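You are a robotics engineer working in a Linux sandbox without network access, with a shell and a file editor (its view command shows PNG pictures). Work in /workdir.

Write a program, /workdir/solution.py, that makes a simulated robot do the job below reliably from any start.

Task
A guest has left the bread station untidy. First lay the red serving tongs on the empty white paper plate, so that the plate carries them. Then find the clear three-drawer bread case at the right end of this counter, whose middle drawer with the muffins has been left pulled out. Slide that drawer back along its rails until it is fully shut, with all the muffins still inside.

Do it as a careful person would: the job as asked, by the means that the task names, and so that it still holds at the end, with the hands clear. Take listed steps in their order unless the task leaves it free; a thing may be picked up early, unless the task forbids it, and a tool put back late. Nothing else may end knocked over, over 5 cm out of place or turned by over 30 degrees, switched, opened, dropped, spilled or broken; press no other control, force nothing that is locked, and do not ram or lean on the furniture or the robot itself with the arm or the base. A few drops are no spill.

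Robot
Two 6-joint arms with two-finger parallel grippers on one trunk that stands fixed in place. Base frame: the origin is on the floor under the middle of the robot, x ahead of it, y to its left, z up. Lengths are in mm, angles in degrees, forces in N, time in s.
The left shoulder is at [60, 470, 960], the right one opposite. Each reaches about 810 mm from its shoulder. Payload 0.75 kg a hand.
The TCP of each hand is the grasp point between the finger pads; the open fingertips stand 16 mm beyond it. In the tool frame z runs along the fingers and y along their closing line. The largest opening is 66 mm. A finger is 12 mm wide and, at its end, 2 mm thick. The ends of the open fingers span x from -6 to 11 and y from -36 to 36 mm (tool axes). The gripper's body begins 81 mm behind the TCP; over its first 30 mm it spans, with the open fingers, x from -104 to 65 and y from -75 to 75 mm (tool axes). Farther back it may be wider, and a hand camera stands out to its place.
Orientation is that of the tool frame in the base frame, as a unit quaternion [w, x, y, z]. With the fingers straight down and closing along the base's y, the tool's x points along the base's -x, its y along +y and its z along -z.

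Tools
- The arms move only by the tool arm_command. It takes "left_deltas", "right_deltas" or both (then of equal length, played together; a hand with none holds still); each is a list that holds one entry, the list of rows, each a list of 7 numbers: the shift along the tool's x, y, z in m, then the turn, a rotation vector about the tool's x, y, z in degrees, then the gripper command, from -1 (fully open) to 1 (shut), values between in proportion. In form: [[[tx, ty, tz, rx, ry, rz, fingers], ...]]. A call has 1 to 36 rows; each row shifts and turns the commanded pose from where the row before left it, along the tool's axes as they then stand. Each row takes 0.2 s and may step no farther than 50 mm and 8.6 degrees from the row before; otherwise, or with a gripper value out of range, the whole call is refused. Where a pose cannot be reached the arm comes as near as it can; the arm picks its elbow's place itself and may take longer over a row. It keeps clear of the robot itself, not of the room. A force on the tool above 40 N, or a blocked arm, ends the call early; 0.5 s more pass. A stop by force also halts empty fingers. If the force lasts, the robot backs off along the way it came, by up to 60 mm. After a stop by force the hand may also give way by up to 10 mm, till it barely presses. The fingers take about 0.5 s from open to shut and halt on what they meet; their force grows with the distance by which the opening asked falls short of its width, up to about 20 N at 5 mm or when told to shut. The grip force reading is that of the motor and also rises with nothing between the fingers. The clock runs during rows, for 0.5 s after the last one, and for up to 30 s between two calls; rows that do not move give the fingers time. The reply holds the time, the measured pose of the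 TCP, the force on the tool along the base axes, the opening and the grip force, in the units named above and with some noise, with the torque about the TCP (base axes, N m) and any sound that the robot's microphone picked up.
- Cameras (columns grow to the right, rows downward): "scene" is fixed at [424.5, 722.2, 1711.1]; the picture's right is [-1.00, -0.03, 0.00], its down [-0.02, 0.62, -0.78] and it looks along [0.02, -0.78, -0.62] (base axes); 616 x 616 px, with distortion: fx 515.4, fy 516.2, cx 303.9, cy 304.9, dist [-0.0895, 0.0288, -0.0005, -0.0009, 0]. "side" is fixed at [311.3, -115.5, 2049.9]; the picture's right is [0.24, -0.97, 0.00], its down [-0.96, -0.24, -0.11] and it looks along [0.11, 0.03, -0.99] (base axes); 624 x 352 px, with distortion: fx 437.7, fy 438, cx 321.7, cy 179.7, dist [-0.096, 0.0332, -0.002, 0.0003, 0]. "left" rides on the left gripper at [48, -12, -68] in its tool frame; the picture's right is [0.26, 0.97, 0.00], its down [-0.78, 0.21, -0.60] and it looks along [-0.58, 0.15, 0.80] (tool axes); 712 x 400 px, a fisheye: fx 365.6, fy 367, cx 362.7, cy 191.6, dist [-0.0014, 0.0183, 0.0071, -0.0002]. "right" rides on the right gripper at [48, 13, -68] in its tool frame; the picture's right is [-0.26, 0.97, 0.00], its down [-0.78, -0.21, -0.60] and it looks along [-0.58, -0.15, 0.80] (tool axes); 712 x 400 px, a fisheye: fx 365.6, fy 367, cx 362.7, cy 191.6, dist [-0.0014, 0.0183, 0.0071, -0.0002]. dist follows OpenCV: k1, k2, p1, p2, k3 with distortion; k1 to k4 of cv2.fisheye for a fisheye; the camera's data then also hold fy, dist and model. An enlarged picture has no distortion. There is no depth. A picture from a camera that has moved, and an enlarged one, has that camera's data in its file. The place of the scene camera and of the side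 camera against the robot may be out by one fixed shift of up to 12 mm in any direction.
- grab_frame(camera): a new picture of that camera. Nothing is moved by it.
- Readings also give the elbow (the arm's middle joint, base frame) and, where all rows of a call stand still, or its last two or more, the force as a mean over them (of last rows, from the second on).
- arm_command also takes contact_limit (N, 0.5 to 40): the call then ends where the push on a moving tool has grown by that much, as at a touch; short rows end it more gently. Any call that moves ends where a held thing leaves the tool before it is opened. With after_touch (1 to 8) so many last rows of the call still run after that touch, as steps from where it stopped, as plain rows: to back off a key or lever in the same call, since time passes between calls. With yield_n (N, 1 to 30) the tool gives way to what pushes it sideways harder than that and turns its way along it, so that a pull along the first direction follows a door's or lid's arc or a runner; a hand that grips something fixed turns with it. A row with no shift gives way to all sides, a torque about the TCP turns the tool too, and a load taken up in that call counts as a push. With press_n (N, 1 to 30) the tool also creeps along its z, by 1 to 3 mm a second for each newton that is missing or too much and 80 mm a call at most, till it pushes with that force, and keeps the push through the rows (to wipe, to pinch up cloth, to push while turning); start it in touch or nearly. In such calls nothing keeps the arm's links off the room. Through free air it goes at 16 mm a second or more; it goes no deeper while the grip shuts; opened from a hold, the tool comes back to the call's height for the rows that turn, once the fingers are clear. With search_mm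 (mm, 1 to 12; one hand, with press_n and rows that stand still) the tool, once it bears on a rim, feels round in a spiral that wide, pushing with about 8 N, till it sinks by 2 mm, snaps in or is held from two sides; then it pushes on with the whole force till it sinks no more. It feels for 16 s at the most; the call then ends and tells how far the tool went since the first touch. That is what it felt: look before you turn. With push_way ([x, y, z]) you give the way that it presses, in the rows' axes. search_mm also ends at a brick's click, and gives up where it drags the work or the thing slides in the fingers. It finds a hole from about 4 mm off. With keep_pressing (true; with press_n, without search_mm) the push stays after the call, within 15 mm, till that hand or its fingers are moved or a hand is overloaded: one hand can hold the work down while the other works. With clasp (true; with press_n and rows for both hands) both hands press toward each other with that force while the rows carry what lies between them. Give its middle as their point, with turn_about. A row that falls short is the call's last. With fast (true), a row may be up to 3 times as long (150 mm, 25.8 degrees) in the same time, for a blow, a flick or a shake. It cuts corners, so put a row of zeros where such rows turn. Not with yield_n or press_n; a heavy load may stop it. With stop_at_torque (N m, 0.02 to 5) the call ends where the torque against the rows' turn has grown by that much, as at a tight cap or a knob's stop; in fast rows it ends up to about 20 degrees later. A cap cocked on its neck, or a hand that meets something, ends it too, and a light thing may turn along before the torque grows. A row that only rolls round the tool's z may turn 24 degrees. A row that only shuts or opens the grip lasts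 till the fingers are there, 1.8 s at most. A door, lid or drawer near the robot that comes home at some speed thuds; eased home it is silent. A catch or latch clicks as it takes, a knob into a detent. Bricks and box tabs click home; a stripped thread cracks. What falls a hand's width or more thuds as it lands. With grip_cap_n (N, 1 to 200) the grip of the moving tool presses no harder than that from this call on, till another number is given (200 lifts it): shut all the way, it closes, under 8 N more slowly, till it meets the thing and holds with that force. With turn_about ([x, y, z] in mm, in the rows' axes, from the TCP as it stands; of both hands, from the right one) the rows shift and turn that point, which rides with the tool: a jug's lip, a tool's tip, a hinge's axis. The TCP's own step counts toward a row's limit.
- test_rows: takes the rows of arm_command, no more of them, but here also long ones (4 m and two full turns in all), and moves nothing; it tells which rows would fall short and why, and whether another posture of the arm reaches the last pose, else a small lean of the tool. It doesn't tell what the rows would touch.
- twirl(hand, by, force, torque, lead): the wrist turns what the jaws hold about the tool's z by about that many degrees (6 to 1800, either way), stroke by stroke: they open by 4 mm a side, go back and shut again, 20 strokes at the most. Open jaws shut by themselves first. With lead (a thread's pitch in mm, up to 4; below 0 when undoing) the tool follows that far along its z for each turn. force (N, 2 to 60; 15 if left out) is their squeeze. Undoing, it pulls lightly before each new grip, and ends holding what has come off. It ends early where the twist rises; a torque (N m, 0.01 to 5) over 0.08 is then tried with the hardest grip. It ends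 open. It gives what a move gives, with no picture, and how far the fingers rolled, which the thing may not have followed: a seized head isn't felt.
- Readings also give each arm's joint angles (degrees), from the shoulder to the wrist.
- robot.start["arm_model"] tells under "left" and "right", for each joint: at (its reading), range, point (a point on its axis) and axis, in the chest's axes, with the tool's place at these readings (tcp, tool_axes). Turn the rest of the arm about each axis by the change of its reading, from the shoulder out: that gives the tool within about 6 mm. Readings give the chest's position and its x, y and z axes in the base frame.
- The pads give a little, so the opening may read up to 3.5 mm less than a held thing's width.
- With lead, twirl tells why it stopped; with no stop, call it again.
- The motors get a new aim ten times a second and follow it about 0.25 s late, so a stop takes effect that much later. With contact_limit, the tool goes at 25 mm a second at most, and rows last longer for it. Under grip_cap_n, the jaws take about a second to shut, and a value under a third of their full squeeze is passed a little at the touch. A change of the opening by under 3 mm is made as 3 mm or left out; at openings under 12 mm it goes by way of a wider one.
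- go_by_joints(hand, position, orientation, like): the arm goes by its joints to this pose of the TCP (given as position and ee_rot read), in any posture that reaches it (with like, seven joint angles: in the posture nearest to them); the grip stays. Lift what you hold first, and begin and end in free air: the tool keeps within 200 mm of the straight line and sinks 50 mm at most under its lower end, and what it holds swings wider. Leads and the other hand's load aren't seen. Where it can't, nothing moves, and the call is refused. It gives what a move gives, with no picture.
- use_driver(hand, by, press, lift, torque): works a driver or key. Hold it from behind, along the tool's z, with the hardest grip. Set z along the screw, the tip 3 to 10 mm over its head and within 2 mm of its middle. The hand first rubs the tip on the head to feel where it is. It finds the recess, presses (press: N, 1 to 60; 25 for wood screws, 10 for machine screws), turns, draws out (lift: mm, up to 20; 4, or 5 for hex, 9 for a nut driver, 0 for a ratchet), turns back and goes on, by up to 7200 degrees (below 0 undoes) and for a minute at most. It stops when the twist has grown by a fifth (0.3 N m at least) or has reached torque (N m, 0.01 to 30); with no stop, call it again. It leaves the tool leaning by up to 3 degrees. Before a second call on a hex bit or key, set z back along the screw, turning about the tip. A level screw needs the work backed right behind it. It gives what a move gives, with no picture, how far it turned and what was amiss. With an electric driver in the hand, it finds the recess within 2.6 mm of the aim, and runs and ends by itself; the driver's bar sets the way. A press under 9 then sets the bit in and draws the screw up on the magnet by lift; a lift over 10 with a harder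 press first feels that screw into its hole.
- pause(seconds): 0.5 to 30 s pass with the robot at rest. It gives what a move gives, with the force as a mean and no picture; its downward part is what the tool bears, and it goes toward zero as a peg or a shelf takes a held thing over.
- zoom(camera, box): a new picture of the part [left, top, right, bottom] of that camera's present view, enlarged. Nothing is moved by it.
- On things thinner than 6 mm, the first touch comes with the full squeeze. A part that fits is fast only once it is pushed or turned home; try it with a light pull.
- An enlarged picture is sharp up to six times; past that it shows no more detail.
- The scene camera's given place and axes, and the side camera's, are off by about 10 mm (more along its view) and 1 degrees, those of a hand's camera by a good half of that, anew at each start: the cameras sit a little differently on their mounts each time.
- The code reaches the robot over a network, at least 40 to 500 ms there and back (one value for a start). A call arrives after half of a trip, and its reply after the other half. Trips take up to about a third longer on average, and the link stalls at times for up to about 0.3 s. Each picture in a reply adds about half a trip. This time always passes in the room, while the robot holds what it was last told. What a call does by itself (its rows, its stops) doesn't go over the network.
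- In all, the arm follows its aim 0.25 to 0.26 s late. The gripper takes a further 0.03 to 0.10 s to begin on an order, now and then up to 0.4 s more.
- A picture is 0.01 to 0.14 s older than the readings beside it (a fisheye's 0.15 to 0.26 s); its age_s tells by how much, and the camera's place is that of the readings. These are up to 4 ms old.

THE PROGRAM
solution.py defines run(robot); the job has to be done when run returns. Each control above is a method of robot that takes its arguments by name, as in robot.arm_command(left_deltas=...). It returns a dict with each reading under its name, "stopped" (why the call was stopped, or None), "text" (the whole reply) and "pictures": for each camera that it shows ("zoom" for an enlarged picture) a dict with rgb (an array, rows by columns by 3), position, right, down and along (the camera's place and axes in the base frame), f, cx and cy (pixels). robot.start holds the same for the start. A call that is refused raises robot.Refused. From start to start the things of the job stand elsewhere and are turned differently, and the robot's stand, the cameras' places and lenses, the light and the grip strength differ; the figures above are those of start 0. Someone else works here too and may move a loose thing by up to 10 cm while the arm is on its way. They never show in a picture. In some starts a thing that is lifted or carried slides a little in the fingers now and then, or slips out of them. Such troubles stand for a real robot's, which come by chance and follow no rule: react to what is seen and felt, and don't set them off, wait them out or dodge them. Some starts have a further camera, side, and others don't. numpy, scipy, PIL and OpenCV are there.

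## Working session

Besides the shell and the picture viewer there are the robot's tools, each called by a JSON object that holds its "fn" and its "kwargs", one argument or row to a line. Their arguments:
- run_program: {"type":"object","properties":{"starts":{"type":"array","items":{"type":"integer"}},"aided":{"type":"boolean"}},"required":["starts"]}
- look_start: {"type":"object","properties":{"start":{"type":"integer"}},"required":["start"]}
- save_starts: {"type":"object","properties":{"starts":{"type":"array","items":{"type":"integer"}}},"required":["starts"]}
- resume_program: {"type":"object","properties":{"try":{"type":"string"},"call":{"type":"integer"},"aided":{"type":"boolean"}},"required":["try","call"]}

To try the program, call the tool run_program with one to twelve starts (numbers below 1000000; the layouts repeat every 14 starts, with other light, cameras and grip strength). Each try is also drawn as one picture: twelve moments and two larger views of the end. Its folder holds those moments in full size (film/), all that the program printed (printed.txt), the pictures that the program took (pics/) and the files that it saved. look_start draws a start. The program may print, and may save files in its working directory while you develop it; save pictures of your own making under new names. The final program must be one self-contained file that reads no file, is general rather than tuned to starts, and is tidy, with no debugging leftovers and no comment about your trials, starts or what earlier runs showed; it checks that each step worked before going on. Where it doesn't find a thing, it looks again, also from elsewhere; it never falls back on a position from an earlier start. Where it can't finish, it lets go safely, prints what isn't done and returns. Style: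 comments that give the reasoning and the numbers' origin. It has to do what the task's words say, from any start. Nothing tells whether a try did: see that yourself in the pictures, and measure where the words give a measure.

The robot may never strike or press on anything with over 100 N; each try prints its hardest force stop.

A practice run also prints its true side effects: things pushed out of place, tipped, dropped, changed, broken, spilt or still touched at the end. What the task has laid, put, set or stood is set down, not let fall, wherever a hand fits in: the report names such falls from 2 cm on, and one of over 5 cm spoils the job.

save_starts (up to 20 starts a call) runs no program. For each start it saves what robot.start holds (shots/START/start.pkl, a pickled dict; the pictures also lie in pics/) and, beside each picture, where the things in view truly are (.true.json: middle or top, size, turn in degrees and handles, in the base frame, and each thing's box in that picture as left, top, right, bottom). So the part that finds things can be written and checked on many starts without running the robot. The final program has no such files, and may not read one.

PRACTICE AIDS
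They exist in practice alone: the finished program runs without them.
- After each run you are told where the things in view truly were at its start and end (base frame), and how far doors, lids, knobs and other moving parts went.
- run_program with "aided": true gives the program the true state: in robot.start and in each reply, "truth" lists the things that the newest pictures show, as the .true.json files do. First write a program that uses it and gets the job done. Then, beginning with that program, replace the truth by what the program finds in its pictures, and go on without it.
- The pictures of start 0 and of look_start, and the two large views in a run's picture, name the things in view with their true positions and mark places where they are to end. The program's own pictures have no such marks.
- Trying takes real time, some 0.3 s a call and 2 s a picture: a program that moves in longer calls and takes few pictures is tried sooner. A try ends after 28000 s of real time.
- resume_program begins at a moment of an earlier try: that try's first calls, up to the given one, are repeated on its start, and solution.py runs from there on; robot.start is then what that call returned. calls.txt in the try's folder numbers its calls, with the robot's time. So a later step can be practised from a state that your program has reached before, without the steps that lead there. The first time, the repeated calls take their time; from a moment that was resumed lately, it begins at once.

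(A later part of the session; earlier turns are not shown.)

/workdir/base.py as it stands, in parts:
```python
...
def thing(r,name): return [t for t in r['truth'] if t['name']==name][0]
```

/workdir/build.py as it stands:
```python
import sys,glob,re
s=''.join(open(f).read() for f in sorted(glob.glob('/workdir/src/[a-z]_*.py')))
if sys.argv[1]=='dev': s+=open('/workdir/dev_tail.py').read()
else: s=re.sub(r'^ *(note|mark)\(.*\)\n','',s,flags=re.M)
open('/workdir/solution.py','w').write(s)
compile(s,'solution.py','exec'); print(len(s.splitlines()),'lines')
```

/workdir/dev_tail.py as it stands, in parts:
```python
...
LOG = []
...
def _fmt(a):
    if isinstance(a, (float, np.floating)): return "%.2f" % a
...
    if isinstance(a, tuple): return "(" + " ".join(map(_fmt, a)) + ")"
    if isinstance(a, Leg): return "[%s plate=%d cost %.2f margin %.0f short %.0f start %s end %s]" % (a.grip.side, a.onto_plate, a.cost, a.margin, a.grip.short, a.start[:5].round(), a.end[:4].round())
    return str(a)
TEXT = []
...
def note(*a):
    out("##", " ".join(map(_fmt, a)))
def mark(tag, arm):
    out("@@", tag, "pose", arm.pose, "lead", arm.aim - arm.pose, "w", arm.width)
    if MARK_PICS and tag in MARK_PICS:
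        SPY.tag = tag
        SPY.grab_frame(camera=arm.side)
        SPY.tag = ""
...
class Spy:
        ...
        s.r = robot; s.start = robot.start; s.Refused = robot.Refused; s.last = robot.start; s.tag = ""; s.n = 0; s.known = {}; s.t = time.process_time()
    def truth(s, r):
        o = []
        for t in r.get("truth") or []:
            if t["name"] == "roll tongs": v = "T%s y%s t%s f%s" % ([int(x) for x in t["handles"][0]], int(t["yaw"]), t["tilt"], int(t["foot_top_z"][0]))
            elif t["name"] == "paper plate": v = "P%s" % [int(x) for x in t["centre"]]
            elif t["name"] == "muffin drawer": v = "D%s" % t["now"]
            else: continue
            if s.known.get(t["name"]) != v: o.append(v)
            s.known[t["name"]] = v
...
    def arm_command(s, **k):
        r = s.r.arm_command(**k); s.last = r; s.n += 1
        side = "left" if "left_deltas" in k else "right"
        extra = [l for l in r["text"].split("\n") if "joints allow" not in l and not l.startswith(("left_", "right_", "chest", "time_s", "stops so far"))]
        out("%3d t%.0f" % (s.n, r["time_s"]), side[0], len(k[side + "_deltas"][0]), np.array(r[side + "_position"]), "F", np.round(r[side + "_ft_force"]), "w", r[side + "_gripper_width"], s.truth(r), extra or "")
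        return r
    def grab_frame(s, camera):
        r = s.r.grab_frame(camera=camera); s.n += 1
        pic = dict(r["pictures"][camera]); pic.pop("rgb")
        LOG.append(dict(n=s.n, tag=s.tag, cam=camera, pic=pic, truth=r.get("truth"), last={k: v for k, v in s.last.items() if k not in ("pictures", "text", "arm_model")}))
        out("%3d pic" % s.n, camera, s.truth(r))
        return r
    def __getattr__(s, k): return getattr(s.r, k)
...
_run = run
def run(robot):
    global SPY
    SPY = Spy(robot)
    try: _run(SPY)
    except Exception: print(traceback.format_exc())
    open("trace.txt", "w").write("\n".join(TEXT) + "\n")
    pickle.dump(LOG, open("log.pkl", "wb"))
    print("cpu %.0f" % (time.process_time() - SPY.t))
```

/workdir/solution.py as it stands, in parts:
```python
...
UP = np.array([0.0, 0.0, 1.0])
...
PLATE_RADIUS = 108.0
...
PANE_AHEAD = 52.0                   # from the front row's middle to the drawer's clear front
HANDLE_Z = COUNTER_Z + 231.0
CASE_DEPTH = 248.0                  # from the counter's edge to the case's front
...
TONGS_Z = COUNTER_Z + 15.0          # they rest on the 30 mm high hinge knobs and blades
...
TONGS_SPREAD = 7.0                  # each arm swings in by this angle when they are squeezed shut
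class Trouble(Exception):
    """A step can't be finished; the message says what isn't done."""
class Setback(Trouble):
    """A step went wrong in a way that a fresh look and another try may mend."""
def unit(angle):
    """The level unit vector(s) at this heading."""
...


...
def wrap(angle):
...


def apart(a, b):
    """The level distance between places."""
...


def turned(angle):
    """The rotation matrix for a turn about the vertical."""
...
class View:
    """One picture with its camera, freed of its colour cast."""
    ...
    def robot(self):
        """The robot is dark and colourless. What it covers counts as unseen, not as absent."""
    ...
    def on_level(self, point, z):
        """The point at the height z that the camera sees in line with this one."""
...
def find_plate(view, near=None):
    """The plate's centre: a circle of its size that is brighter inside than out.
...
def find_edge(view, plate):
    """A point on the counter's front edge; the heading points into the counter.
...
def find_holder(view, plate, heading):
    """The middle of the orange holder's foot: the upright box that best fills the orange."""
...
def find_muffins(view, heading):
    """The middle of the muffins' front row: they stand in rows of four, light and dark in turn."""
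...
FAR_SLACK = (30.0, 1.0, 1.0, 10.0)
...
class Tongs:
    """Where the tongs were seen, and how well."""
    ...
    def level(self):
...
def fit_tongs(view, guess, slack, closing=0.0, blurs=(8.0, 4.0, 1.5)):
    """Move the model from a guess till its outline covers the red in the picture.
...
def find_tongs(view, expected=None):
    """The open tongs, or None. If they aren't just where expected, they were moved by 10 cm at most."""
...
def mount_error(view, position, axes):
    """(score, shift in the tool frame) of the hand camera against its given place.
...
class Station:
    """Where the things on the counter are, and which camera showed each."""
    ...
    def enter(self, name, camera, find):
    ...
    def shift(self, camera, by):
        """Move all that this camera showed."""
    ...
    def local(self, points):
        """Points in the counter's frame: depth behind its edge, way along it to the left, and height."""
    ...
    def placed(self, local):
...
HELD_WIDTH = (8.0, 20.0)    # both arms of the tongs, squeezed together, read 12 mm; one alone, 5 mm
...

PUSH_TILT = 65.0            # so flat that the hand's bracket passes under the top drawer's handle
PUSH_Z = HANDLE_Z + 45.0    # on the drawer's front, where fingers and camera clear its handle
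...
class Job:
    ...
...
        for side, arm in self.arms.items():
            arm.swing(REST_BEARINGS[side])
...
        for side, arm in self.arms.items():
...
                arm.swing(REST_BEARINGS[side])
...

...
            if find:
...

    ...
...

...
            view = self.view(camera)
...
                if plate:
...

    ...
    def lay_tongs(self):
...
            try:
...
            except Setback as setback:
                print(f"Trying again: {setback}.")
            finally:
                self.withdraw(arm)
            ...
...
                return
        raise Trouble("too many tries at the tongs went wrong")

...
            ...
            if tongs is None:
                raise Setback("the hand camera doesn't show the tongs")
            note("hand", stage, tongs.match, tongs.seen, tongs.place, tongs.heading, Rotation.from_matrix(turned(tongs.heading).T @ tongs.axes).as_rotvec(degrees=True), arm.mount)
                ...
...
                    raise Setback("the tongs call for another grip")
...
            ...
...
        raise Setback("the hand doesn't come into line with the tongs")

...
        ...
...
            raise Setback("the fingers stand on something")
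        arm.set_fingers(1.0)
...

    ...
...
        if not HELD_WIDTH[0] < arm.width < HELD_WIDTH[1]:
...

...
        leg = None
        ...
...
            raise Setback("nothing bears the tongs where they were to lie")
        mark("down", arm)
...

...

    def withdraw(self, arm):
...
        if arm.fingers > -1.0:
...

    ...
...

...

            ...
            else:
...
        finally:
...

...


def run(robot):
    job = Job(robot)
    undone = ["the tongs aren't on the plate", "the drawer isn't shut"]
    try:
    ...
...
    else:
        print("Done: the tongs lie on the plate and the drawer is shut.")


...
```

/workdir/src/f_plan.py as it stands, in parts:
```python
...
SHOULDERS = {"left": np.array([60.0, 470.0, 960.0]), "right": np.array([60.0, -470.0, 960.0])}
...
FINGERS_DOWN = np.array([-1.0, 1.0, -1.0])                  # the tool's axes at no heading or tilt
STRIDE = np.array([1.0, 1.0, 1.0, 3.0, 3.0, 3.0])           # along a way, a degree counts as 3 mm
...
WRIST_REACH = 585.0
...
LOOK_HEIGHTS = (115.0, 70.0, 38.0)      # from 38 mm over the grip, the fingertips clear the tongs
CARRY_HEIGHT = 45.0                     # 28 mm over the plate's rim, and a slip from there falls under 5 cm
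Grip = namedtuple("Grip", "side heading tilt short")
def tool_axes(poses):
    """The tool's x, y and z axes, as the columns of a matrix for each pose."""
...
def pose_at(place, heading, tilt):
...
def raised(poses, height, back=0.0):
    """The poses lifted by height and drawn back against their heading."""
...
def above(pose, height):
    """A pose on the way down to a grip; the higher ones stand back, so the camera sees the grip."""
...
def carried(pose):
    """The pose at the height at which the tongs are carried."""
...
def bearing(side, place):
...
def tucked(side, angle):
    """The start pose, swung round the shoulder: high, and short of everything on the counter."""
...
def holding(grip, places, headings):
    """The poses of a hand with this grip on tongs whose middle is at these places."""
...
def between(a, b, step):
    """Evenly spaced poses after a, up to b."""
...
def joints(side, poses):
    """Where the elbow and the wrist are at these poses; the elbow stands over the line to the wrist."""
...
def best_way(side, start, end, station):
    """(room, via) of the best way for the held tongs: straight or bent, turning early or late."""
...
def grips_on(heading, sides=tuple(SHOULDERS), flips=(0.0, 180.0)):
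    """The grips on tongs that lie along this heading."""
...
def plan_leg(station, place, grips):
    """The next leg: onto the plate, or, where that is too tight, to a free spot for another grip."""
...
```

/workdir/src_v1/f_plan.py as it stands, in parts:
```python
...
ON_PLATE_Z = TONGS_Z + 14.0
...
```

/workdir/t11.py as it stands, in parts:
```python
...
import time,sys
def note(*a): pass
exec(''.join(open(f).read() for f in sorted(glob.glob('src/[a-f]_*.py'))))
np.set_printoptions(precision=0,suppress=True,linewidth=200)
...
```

```bash
cd /workdir && sed -i 's/^GRIPS_SHORT = .*/GRIPS_SHORT = (0.0, 17.0, 34.0)                 # 34 mm towards the blades they are 51 mm wide/' src/f_plan.py && cat > src/g_arm.py <<'E'
# ---------------------------------------------------------------------------------------------
# Moving

RISING_LEAD = 20.0      # sag and the shoulder's friction: the command's height over a rising tool


class Arm:
    """One arm. Its soft joints stick up to 35 mm short of a command, so fine moves go by the readings."""

    def __init__(self, robot, side):
        self.robot, self.side = robot, side
        self.fingers = -1.0
        self.aim = np.zeros(6)
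        self.read(robot.start)
        self.aim = self.pose.copy()         # the commanded pose
        self.mount = (0.5, np.zeros(3))     # the best score of mount_error so far, and its shift
        self.corrected(robot.start["pictures"][side])

    def read(self, reply):
        w, x, y, z = reply[self.side + "_ee_rot"]
        self.axes = Rotation.from_quat([x, y, z, w]).as_matrix()
        angles = Rotation.from_matrix(self.axes * FINGERS_DOWN).as_euler("ZYX", degrees=True) * [1, -1, 1]
        self.pose = np.concatenate([reply[self.side + "_position"], self.aim[3:] + wrap(angles - self.aim[3:])])
        self.force = np.array(reply[self.side + "_ft_force"], float)
        self.width = reply[self.side + "_gripper_width"]
        self.heard = " ".join(line for line in reply["text"].splitlines() if line.startswith("heard"))

    def send(self, aims):
        """Command these poses, one a row. A stop leaves the command where the tool then is."""
        # A last row at rest lets the arm settle: a hand camera's picture is a quarter second old.
        aims, stops = np.vstack([aims, aims[-1]]), 0
        while len(aims):
            way, aims = np.vstack([self.aim, aims[:36]]), aims[36:]
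            axes = tool_axes(way)
            shifts = np.einsum("nij,ni->nj", axes[:-1], np.diff(way[:, :3], axis=0)) / 1000.0
            turns = Rotation.from_matrix(axes[:-1].swapaxes(1, 2) @ axes[1:]).as_rotvec(degrees=True)
            rows = np.column_stack([shifts, turns, np.full(len(shifts), self.fingers)]).tolist()
            reply = self.robot.arm_command(**{self.side + "_deltas": [rows]})
            self.aim = way[-1].copy()
            self.read(reply)
            if reply["stopped"]:
                self.aim, stops = self.pose.copy(), stops + 1
                # Near the end of the reach, friction alone can read as 40 N: go on, but only twice.
                stretch = np.linalg.norm(joints(self.side, self.pose)[1] - SHOULDERS[self.side])
                if "force" not in reply["stopped"] or stretch < WRIST_REACH - 25.0 or stops > 2:
                    raise Setback(f"the {self.side} arm was {reply['stopped']}")
                rest = way[np.argmin(np.linalg.norm((way - self.pose) * STRIDE, axis=1)):]
                aims = np.vstack([between(self.aim, rest[0], 5.0), rest, aims])

    def travel(self, *poses, step=24.0):
        """Go through free air, where being a centimetre off doesn't matter."""
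        corners = (self.aim,) + poses
        self.send(np.vstack([between(a, b, step) for a, b in zip(corners, corners[1:])]))

    def reach(self, pose, within=np.inf, tries=3, step=12.0):
        """Move the command by what is missing to the pose, till the tool is that near."""
        for _ in range(tries):
            # Friction and sag explain this much at most; more would press on something.
            lead = np.clip(self.aim - self.pose, [-15, -15, -12, -5, -6, -5], [15, 15, 35, 5, 6, 5])
            # Where the upper arm has to rise, the hand would dip till the shoulder gets going.
            rising = joints(self.side, pose)[0][2] > joints(self.side, self.pose)[0][2] + 2.0
            slack = max(RISING_LEAD - lead[2], 0.0) if rising else 0.0
            self.travel(raised(self.aim, slack), raised(pose + lead, slack), step=step)
            if np.linalg.norm((self.pose - pose)[:3]) <= within:
                break

    def sink(self, lowest, expected):
        """Go down till something bears the hand, or to the lowest height; True if something does.

        The arm gives by 1 mm a newton, so a touch shows as the tool falling behind its command.
        So does friction while a joint turns about, hence more is asked far above the expected touch.
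        """
        free_lag, lag, borne = 7.0, 0.0, False
        for _ in range(40):
            height = self.pose[2]
            if borne or height < lowest + 2.0:
                break
            self.travel(raised(self.aim, -4.0))
            lag = self.pose[2] - self.aim[2]
            if height - self.pose[2] > 2.5:
                free_lag = max(lag, 0.0)
            else:
                borne = lag > (free_lag + 4.5 if self.pose[2] < expected + 10.0 else 15.0)
        if lag > free_lag + 2.0:
            self.travel(raised(self.aim, lag - free_lag))       # stop pressing
        return borne

    def set_fingers(self, *commands):
        """Give the fingers these commands in turn, with time for each, the tool at rest."""
        for self.fingers in commands:
            self.send([self.aim] * 3)

    def swing(self, angle):
        """From one tucked pose to another, round the shoulder."""
        start = self.aim[3]
        if abs(angle - start) > 2.0:
            self.travel(*tucked(self.side, np.linspace(start, angle, int(abs(angle - start) / 20.0) + 2)))

    def view(self):
        return self.corrected(self.robot.grab_frame(camera=self.side)["pictures"][self.side])

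    def corrected(self, picture):
        """A picture of the hand camera, its place set right by the open fingers."""
        view = View(picture)
        if self.width > 64.0 and self.pose[2] > TONGS_Z + 90.0:     # nothing lies between them
            self.mount = max(self.mount, mount_error(view, self.pose[:3], self.axes), key=lambda m: m[0])
        view.origin += self.axes @ self.mount[1]
        return view


E
cat > src/h_job.py <<'E'
# ---------------------------------------------------------------------------------------------
# The job

REST_BEARINGS = {"left": 90.0, "right": 0.0}    # out of the cameras' way; a wall is near the right arm
LOOKOUT_BEARINGS = {"left": (-20.0, -50.0), "right": (10.0, 45.0)}      # together they cover the counter

HELD_WIDTH = (8.0, 20.0)    # both arms of the tongs, squeezed together, read 12 mm; one alone, 5 mm
WELL_ON_PLATE = 50.0        # this far off centre, the tongs' weight is still well within the plate's foot

PUSH_TILT = 65.0            # so flat that the hand's bracket passes under the top drawer's handle
PUSH_Z = HANDLE_Z + 45.0    # on the drawer's front, where fingers and camera clear its handle
PUSH_SHORT = 21.0           # from the TCP to the front's inner face while the fingertips touch it


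class Job:
    def __init__(self, robot):
        self.robot = robot
        self.arms = {side: Arm(robot, side) for side in SHOULDERS}
        # What must be added to each fixed camera's given place to agree with the arms.
        self.shifts = {name: np.zeros(3) for name in ("scene", "side") if name in robot.start["pictures"]}
        self.station = Station()

    # Looking

    def view(self, camera):
        view = View(self.robot.grab_frame(camera=camera)["pictures"][camera])
        view.origin += self.shifts[camera]
        return view

    def looks(self):
        """(camera, view) from one place after another: the fixed cameras first, then the hands'."""
        for side, arm in self.arms.items():
            arm.swing(REST_BEARINGS[side])
        for camera in self.shifts:
            yield camera, self.view(camera)
        for side, arm in self.arms.items():
            for angle in LOOKOUT_BEARINGS[side]:
                # From 15 cm higher and tilted, the camera sees the counter past the fingers.
                arm.swing(angle)
                arm.travel(raised(tucked(side, angle), 150.0, -60.0) + [0, 0, 0, 0, 15.0, 0])
                view = arm.view()
                arm.travel(tucked(side, angle))
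                arm.swing(REST_BEARINGS[side])
                yield side, view

    def seek(self, name, finder):
        """Look till the finder sees the thing. Gives what it found, and in which view."""
        for camera, view in self.looks():
            find = finder(view)
            if find:
                self.station.enter(name, camera, find)
                return find, view
        raise Trouble(f"no camera shows the {name}")

    def survey(self):
        station = self.station
        self.seek("plate", find_plate)
        self.seek("counter", lambda view: find_edge(view, station.places["plate"]))
        self.seek("holder", lambda view: find_holder(view, station.places["plate"], station.heading))
        self.seek("muffins", lambda view: find_muffins(view, station.heading))

    def find_tongs_and_plate(self):
        """A fresh look at the two loose things. Gives the tongs, and whether the plate carries them."""
        last = self.station.places["plate"]
        plate, _ = self.seek("plate", lambda view: find_plate(view, last) or find_plate(view))
        tongs, view = self.seek("tongs", find_tongs)
        # One picture doesn't tell their height: on the plate they are that much nearer to the camera.
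        lifted = view.on_level(tongs.place, ON_PLATE_Z)
        off = apart(lifted, plate.place)
        note("tongs", tongs.match, tongs.seen, tongs.place, tongs.heading, "off", off)
        return Tongs(lifted if off < PLATE_RADIUS else tongs.place, turned(tongs.heading)), off < WELL_ON_PLATE

    def tie(self, tongs, held=False):
        """Set the fixed cameras' shifts by these tongs, whose place an arm knows; follow the plate."""
        station = self.station
        for camera in set(self.shifts) & set(station.cameras.values()):
            view = self.view(camera)
            seen = fit_tongs(view, tongs.level(), FAR_SLACK, TONGS_SPREAD) if held else find_tongs(view, tongs)
            if camera == station.cameras["plate"]:
                plate = find_plate(view, station.places["plate"])
                if plate:
                    station.enter("plate", camera, plate)
            note("tie", camera, seen and (seen.match, seen.seen, wrap(seen.heading - tongs.heading), tongs.place - seen.place), self.shifts[camera])
            if seen and seen.sure and abs(wrap(seen.heading - tongs.heading)) < 20.0:
                # The camera is off by 8 cm at most, and once it is tied only the arm's own error is left.
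                by = (tongs.place - seen.place) * [1, 1, 0]
                if np.linalg.norm(by) < (45.0 if self.shifts[camera].any() else 100.0):
                    self.shifts[camera] += by
                    station.shift(camera, by)

    # The tongs

    def lay_tongs(self):
        tongs, on_plate = self.find_tongs_and_plate()
        for _ in range(8):
            leg = plan_leg(self.station, tongs.place, grips_on(tongs.heading))
            arm = self.arms[leg.grip.side]
            try:
                self.put(arm, *self.pick(arm, tongs, leg))
            except Setback as setback:
                print(f"Trying again: {setback}.")
            finally:
                self.withdraw(arm)
            tongs, on_plate = self.find_tongs_and_plate()
            if on_plate:
                return
        raise Trouble("too many tries at the tongs went wrong")

    def line_up(self, arm, tongs, leg):
        """Come down over the tongs in stages, led by the hand camera. Gives them and the grip's pose."""
        hover = above(leg.start, LOOK_HEIGHTS[0])
        arm.swing(bearing(arm.side, hover))
        arm.travel(hover)
        stage, planned_for = 0, None
        for _ in range(12):
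            tongs = find_tongs(arm.view(), tongs)
            if tongs is None:
                raise Setback("the hand camera doesn't show the tongs")
            note("hand", stage, tongs.match, tongs.seen, tongs.place, tongs.heading, Rotation.from_matrix(turned(tongs.heading).T @ tongs.axes).as_rotvec(degrees=True), arm.mount)
            heading = arm.aim[3] + wrap(2 * (tongs.heading - arm.aim[3])) / 2   # either end may be ahead
            if planned_for is None or apart(tongs.place, planned_for) > 25.0:
                # Only now is it known where the station stands for the arms, or the tongs were moved.
                if stage > 0:
                    arm.reach(raised(arm.pose, 35.0, 20.0))
                self.tie(tongs)
                leg = plan_leg(self.station, tongs.place, grips_on(heading, [arm.side], [0.0]))
                other = plan_leg(self.station, tongs.place, grips_on(heading))
                note("plan", leg, other)
                if other.cost < leg.cost - 1.5:
                    raise Setback("the tongs call for another grip")
                if leg.margin < -18.0:      # the hand's balls are about that much too big
                    raise Trouble("no arm has room to take the tongs to the plate")
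                stage, planned_for = 0, tongs.place
            start = holding(leg.grip, tongs.place, heading)
            ahead, aside, _ = (arm.pose - above(start, LOOK_HEIGHTS[stage]))[:3] @ turned(heading)
            twist = abs(arm.pose[3] - start[3])
            if stage == 2 and abs(aside) < 4.0 and abs(ahead) < 10.0 and twist < 4.0:
                return tongs, start
            # Come down a stage only when roughly in line, lest the hand sweep sideways low down.
            if stage < 2 and np.hypot(ahead, aside) < 30.0 and twist < 15.0:
                stage += 1
            arm.reach(above(start, LOOK_HEIGHTS[stage]), within=5.0, tries=2)
        raise Setback("the hand doesn't come into line with the tongs")

    def pick(self, arm, tongs, leg):
        """Take the tongs and lift them. Gives the grip, and their pose against the hand's heading."""
        tongs, start = self.line_up(arm, tongs, leg)
        arm.reach(raised(start, 14.0), step=8.0)
        arm.sink(start[2], start[2])
        mark("bottom", arm)
        if arm.pose[2] > start[2] + 9.0:
            raise Setback("the fingers stand on something")
        arm.set_fingers(1.0)
        mark("gripped", arm)
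        self.check_hold(arm)
        # The fingers have centred the tongs and turned them into line.
        offset = (tongs.place - arm.pose[:3]) @ turned(arm.pose[3]) * [1, 0, 1]
        flip = 180.0 * round((tongs.heading - arm.pose[3]) / 180.0)
        arm.reach(raised(pose_at(arm.pose[:3], *start[3:5]), CARRY_HEIGHT), within=8.0, step=8.0)
        mark("lifted", arm)
        self.check_hold(arm)
        return Grip(arm.side, start[3], start[4], offset[0]), Tongs(offset, turned(flip))

    @staticmethod
    def check_hold(arm):
        if not HELD_WIDTH[0] < arm.width < HELD_WIDTH[1]:
            raise Setback(f"the fingers are at {arm.width:.0f} mm, so they don't hold both arms of the tongs")

    def put(self, arm, grip, in_hand):
        """Carry the tongs to the plate, or to a spot on the way to it, and set them down."""
        leg = None
        for _ in range(4):
            hand = turned(arm.pose[3])
            tongs = Tongs(arm.pose[:3] + hand @ in_hand.place, hand @ in_hand.axes)
            self.tie(tongs, held=True)
            last, leg = leg, plan_leg(self.station, tongs.place - CARRY_HEIGHT * UP, [grip._replace(heading=arm.pose[3])])
            note("carry", leg)
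            plate = self.station.places["plate"]
            # On arrival, see whether the plate is still there. A correction of under 15 mm gains nothing.
            if last and last.onto_plate == leg.onto_plate and (
                    not leg.onto_plate or apart(tongs.place, plate) < apart(leg.goal, plate) + 15.0):
                break
            self.carry(arm, carried(leg.end))
            mark("carried", arm)
        rest = leg.goal[2] - in_hand.place[2]
        arm.reach(raised(arm.pose, rest + 18.0 - arm.pose[2]), step=6.0)
        if not arm.sink(rest - 28.0, rest):
            raise Setback("nothing bears the tongs where they were to lie")
        mark("down", arm)
        arm.set_fingers(0.3, -0.1, -1.0)    # by steps, so that the tongs don't spring open
        mark("opened", arm)

    def carry(self, arm, end):
        """Take the held tongs to a pose, in steps so short that the arm's sag is made up for on the way."""
        start = pose_at(arm.pose[:3], arm.pose[3], end[4])
        via = carried(best_way(arm.side, start, end, self.station)[1])
        for pose in np.vstack([between(start, via, 45.0), between(via, end, 45.0)]):
            arm.reach(pose)
            self.check_hold(arm)
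        if np.linalg.norm((arm.pose - end)[:3]) > 8.0:
            arm.reach(end)

    def withdraw(self, arm):
        """Set down what the hand still holds, draw it up off the counter and tuck the arm."""
        if arm.fingers > -1.0:
            # Should nothing be under the tongs, they have come past the edge: go 6 cm farther in.
            while arm.width > 2.0 and not arm.sink(TONGS_Z - 20.0, ON_PLATE_Z):
                arm.reach(carried(arm.pose), within=10.0)
                arm.reach(arm.pose + [*(60.0 * unit(self.station.heading)), 0, 0, 0])
            arm.set_fingers(0.3, -0.1, -1.0)
        low = pose_at([*arm.pose[:2], TONGS_Z], *arm.pose[3:5])
        if arm.pose[2] < TONGS_Z + 60.0:
            arm.reach(raised(arm.pose, 40.0, 8.0), within=12.0, tries=2, step=8.0)
        hover = above(low, LOOK_HEIGHTS[0] + 15.0)
        arm.travel(hover, tucked(arm.side, bearing(arm.side, hover)))

    # The drawer

    def shut_drawer(self):
        """Push the drawer home with the closed fingertips, square on the middle of its front."""
        arm, station = self.arms["right"], self.station
        row, middle, _ = station.local(station.places["muffins"])
        front, home = row - PANE_AHEAD - PUSH_SHORT, CASE_DEPTH - PUSH_SHORT

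        def pose(depth):
            return pose_at(station.placed(np.array([depth, middle, PUSH_Z])), station.heading, PUSH_TILT)

        # The camera's places are good to 3 cm, so the careful part begins 45 mm before the front.
        clear = pose(front - 70.0)
        arm.travel(clear)
        try:
            arm.set_fingers(1.0)
            for again in (False, True, True):
                arm.reach(pose(front - 45.0), within=5.0, tries=2)
                mark("prepush", arm)
                front, clicked = self.push(arm, pose, home)
                note("pushed", front - home, clicked)
                # Let up slowly, so that the drawer doesn't spring back off its stop.
                arm.travel(raised(arm.aim, 0.0, 30.0), step=2.0)
                # A drawer that stands at the case's front without a click gets a second push.
                if front > home - 35.0 and (clicked or again):
                    break
            else:
                raise Trouble(f"the drawer sticks about {home - front:.0f} mm short of the case")
        finally:
            arm.reach(clear)
            arm.travel(tucked("right", 0.0))
        mark("after", arm)
        for camera in self.shifts:
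            note("muffins", camera, (lambda f: f and station.local(f.place) - [row, middle, 0])(find_muffins(self.view(camera), station.heading)))

    def push(self, arm, pose, home):
        """Push along the rails till the drawer goes no farther. Gives that depth, and if it clicked."""
        inward = unit(self.station.heading)
        clicked, sliding = False, [10.0]
        depth = self.station.local(arm.pose[:3])[0]
        for _ in range(120):
            # Short steps ease it home. Each also mends a millimetre of the hand's drift off its line.
            step = 10.0 if depth < home - 45.0 and -arm.force @ inward < 25.0 else 3.0
            try:
                arm.travel(raised(arm.aim + np.clip(pose(depth) - arm.pose, -1.0, 1.0), 0.0, -step), step=5.0)
            except Setback:
                return self.station.local(arm.pose[:3])[0], clicked or "click" in arm.heard
            before, depth = depth, self.station.local(arm.pose[:3])[0]
            force = -arm.force @ inward
            clicked |= "click" in arm.heard
            if depth - before > 0.6 * step:
                sliding.append(force)
            # Once the catch has clicked, 8 N over the sliding force presses the drawer onto its stop.
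            # Otherwise go on to just under the arm's own stop: 25 N for the drawer, and the friction.
            elif force > (min(np.median(sliding[-5:]) + 8.0, 36.0) if clicked else 36.0):
                break
        return depth, clicked


def run(robot):
    job = Job(robot)
    undone = ["the tongs aren't on the plate", "the drawer isn't shut"]
    try:
        job.survey()
        for step in (job.lay_tongs, job.shut_drawer):
            step()
            undone.pop(0)
    except (Trouble, robot.Refused) as trouble:
        print(f"Not done: {' and '.join(undone)}, because {trouble}.")
    else:
        print("Done: the tongs lie on the plate and the drawer is shut.")
E
python3 - <<'E'
s=open('/workdir/dev_tail.py').read()
s=s.replace('''    if isinstance(a, tuple): return''','''    if isinstance(a, Find): return "%.2f %s %.1f" % (a.score, a.place[:2], a.heading)
    if isinstance(a, tuple): return''')
s=s.replace('''"[%s plate=%s cost %.2f margin %.0f grip %s end %s]" % (a.side, a.onto_plate, a.cost, a.margin, a.grip[:5], a.end[:5])''','''"[%s plate=%d cost %.2f margin %.0f short %.0f start %s end %s]" % (a.grip.side, a.onto_plate, a.cost, a.margin, a.grip.short, a.start[:5].round(), a.end[:4].round())''')
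s=s.replace('''def note(*a):
    print("##",''','''TEXT = []
def out(*a): TEXT.append(" ".join(map(str, a)))
def note(*a):
    out("##",''')
s=s.replace('print("@@"','out("@@"').replace('print("%3d t','out("%3d t').replace('print("%3d pic','out("%3d pic')
s=s.replace('''"time_s"))]''','''"time_s", "stops so far"))]''')
s=s.replace('''    def truth(s, r):
        out = []''','''    def truth(s, r):
        o = []''').replace('out.append(v)','o.append(v)').replace('return " ".join(out)','return " ".join(o)')
s=s.replace('''    pickle.dump(LOG''','''    open("trace.txt", "w").write("\\n".join(TEXT) + "\\n")
    pickle.dump(LOG''')
s=s.replace('''_run = run
''','''_print = print
def print(*a):
    _print(*[str(x)[:200] if not str(x).startswith("Traceback") else x for x in a]); out("!!", *a)
_run = run
''')
s=s.replace('MARK_PICS = ("gripped", "lifted", "carried", "down")','MARK_PICS = ("lifted", "carried")')
open('/workdir/dev_tail.py','w').write(s)
E
python3 build.py dev; python3 t11.py 15 -22 | cut -c1-140; python3 -m pyflakes solution.py 2>&1 | head
```

```text
1215 lines
0 left plate=1 cost 1.40 margin 7 tilt 37 short 0 off 10 [548. 242. 885.  15.] [498. 153. -60.] [526. -14. 899. -60.] g 67 w 7 e 13 0.6s
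1 left plate=1 cost 1.40 margin 2 tilt 37 short 0 off 0 [526. 183. 885.  24.] [469. 114. -60.] [513.  -4. 899. -60.] g 65 w 2 e 19 3.5s
2 left plate=1 cost 1.98 margin 10 tilt 37 short 34 off 10 [590. 181. 885.  -6.] [545. 123. -50.] [551.  15. 899. -50.] g 70 w 10 e 14 0.6s
3 left plate=1 cost 1.38 margin 16 tilt 32 short 17 off 10 [431. 267. 882. -36.] [452.  49. -60.] [462. -45. 899. -60.] g 16 w 18 e 18 0.5s
4 left plate=1 cost 0.86 margin 21 tilt 37 short 0 off 10 [ 512.  264.  885. -108.] [ 512.  264. -108.] [493. -26. 899. -70.] g 26 w 22 e 21
5 left plate=0 cost 2.00 margin 12 tilt 20 short 0 off 315 [ 509.  203.  885. -116.] [521. 238. -98.] [526. 253. 885. -90.] g 12 w 41 e 48 3
   -> left plate=1 cost 1.80 margin 17 tilt 37 short 34 off 10 [526. 287. 885. -90.] [526. 287. -90.] [509. -28. 899. -50.] g 45 w 17 e 17
6 left plate=1 cost 1.56 margin 3 tilt 37 short 0 off 10 [516. 279. 885.  40.] [450. 178.  -2.] [503.  10. 899. -80.] g 54 w 3 e 25 3.6s
7 right plate=1 cost 3.71 margin -6 tilt 37 short 34 off 0 [511.  -9. 885.  -6.] [ 486. -166.   12.] [ 475. -234.  899.   20.] g -6 w 10 e 1
8 left plate=1 cost 1.16 margin 10 tilt 37 short 0 off 10 [539. 172. 885. -27.] [468.  98. -60.] [498. -38. 899. -60.] g 30 w 10 e 14 0.5s
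9 left plate=1 cost 0.50 margin 24 tilt 32 short 0 off 0 [486. 285. 885. -38.] [461. 188. -70.] [497.   7. 899. -70.] g 35 w 26 e 24 0.5s
10 left plate=1 cost 1.95 margin 11 tilt 37 short 34 off 10 [517. 183. 885. -48.] [494.  16. -60.] [484. -56. 899. -60.] g 37 w 13 e 11 0.5s
11 left plate=1 cost 0.57 margin 25 tilt 26 short 0 off 10 [ 467.  239.  885. -123.] [479.  90. -86.] [485.  26. 899. -70.] g 25 w 29 e 27 0
12 left plate=1 cost 1.14 margin 10 tilt 32 short 0 off 10 [512. 222. 885. -26.] [466. 136. -50.] [515.  -7. 899. -50.] g 37 w 10 e 10 0.6s
13 left plate=1 cost 1.60 margin 23 tilt 37 short 34 off 10 [501. 283. 885. -98.] [501. 283. -98.] [522.  -3. 899. -60.] g 48 w 24 e 23 0.5s
python3.13: No module named pyflakes
```

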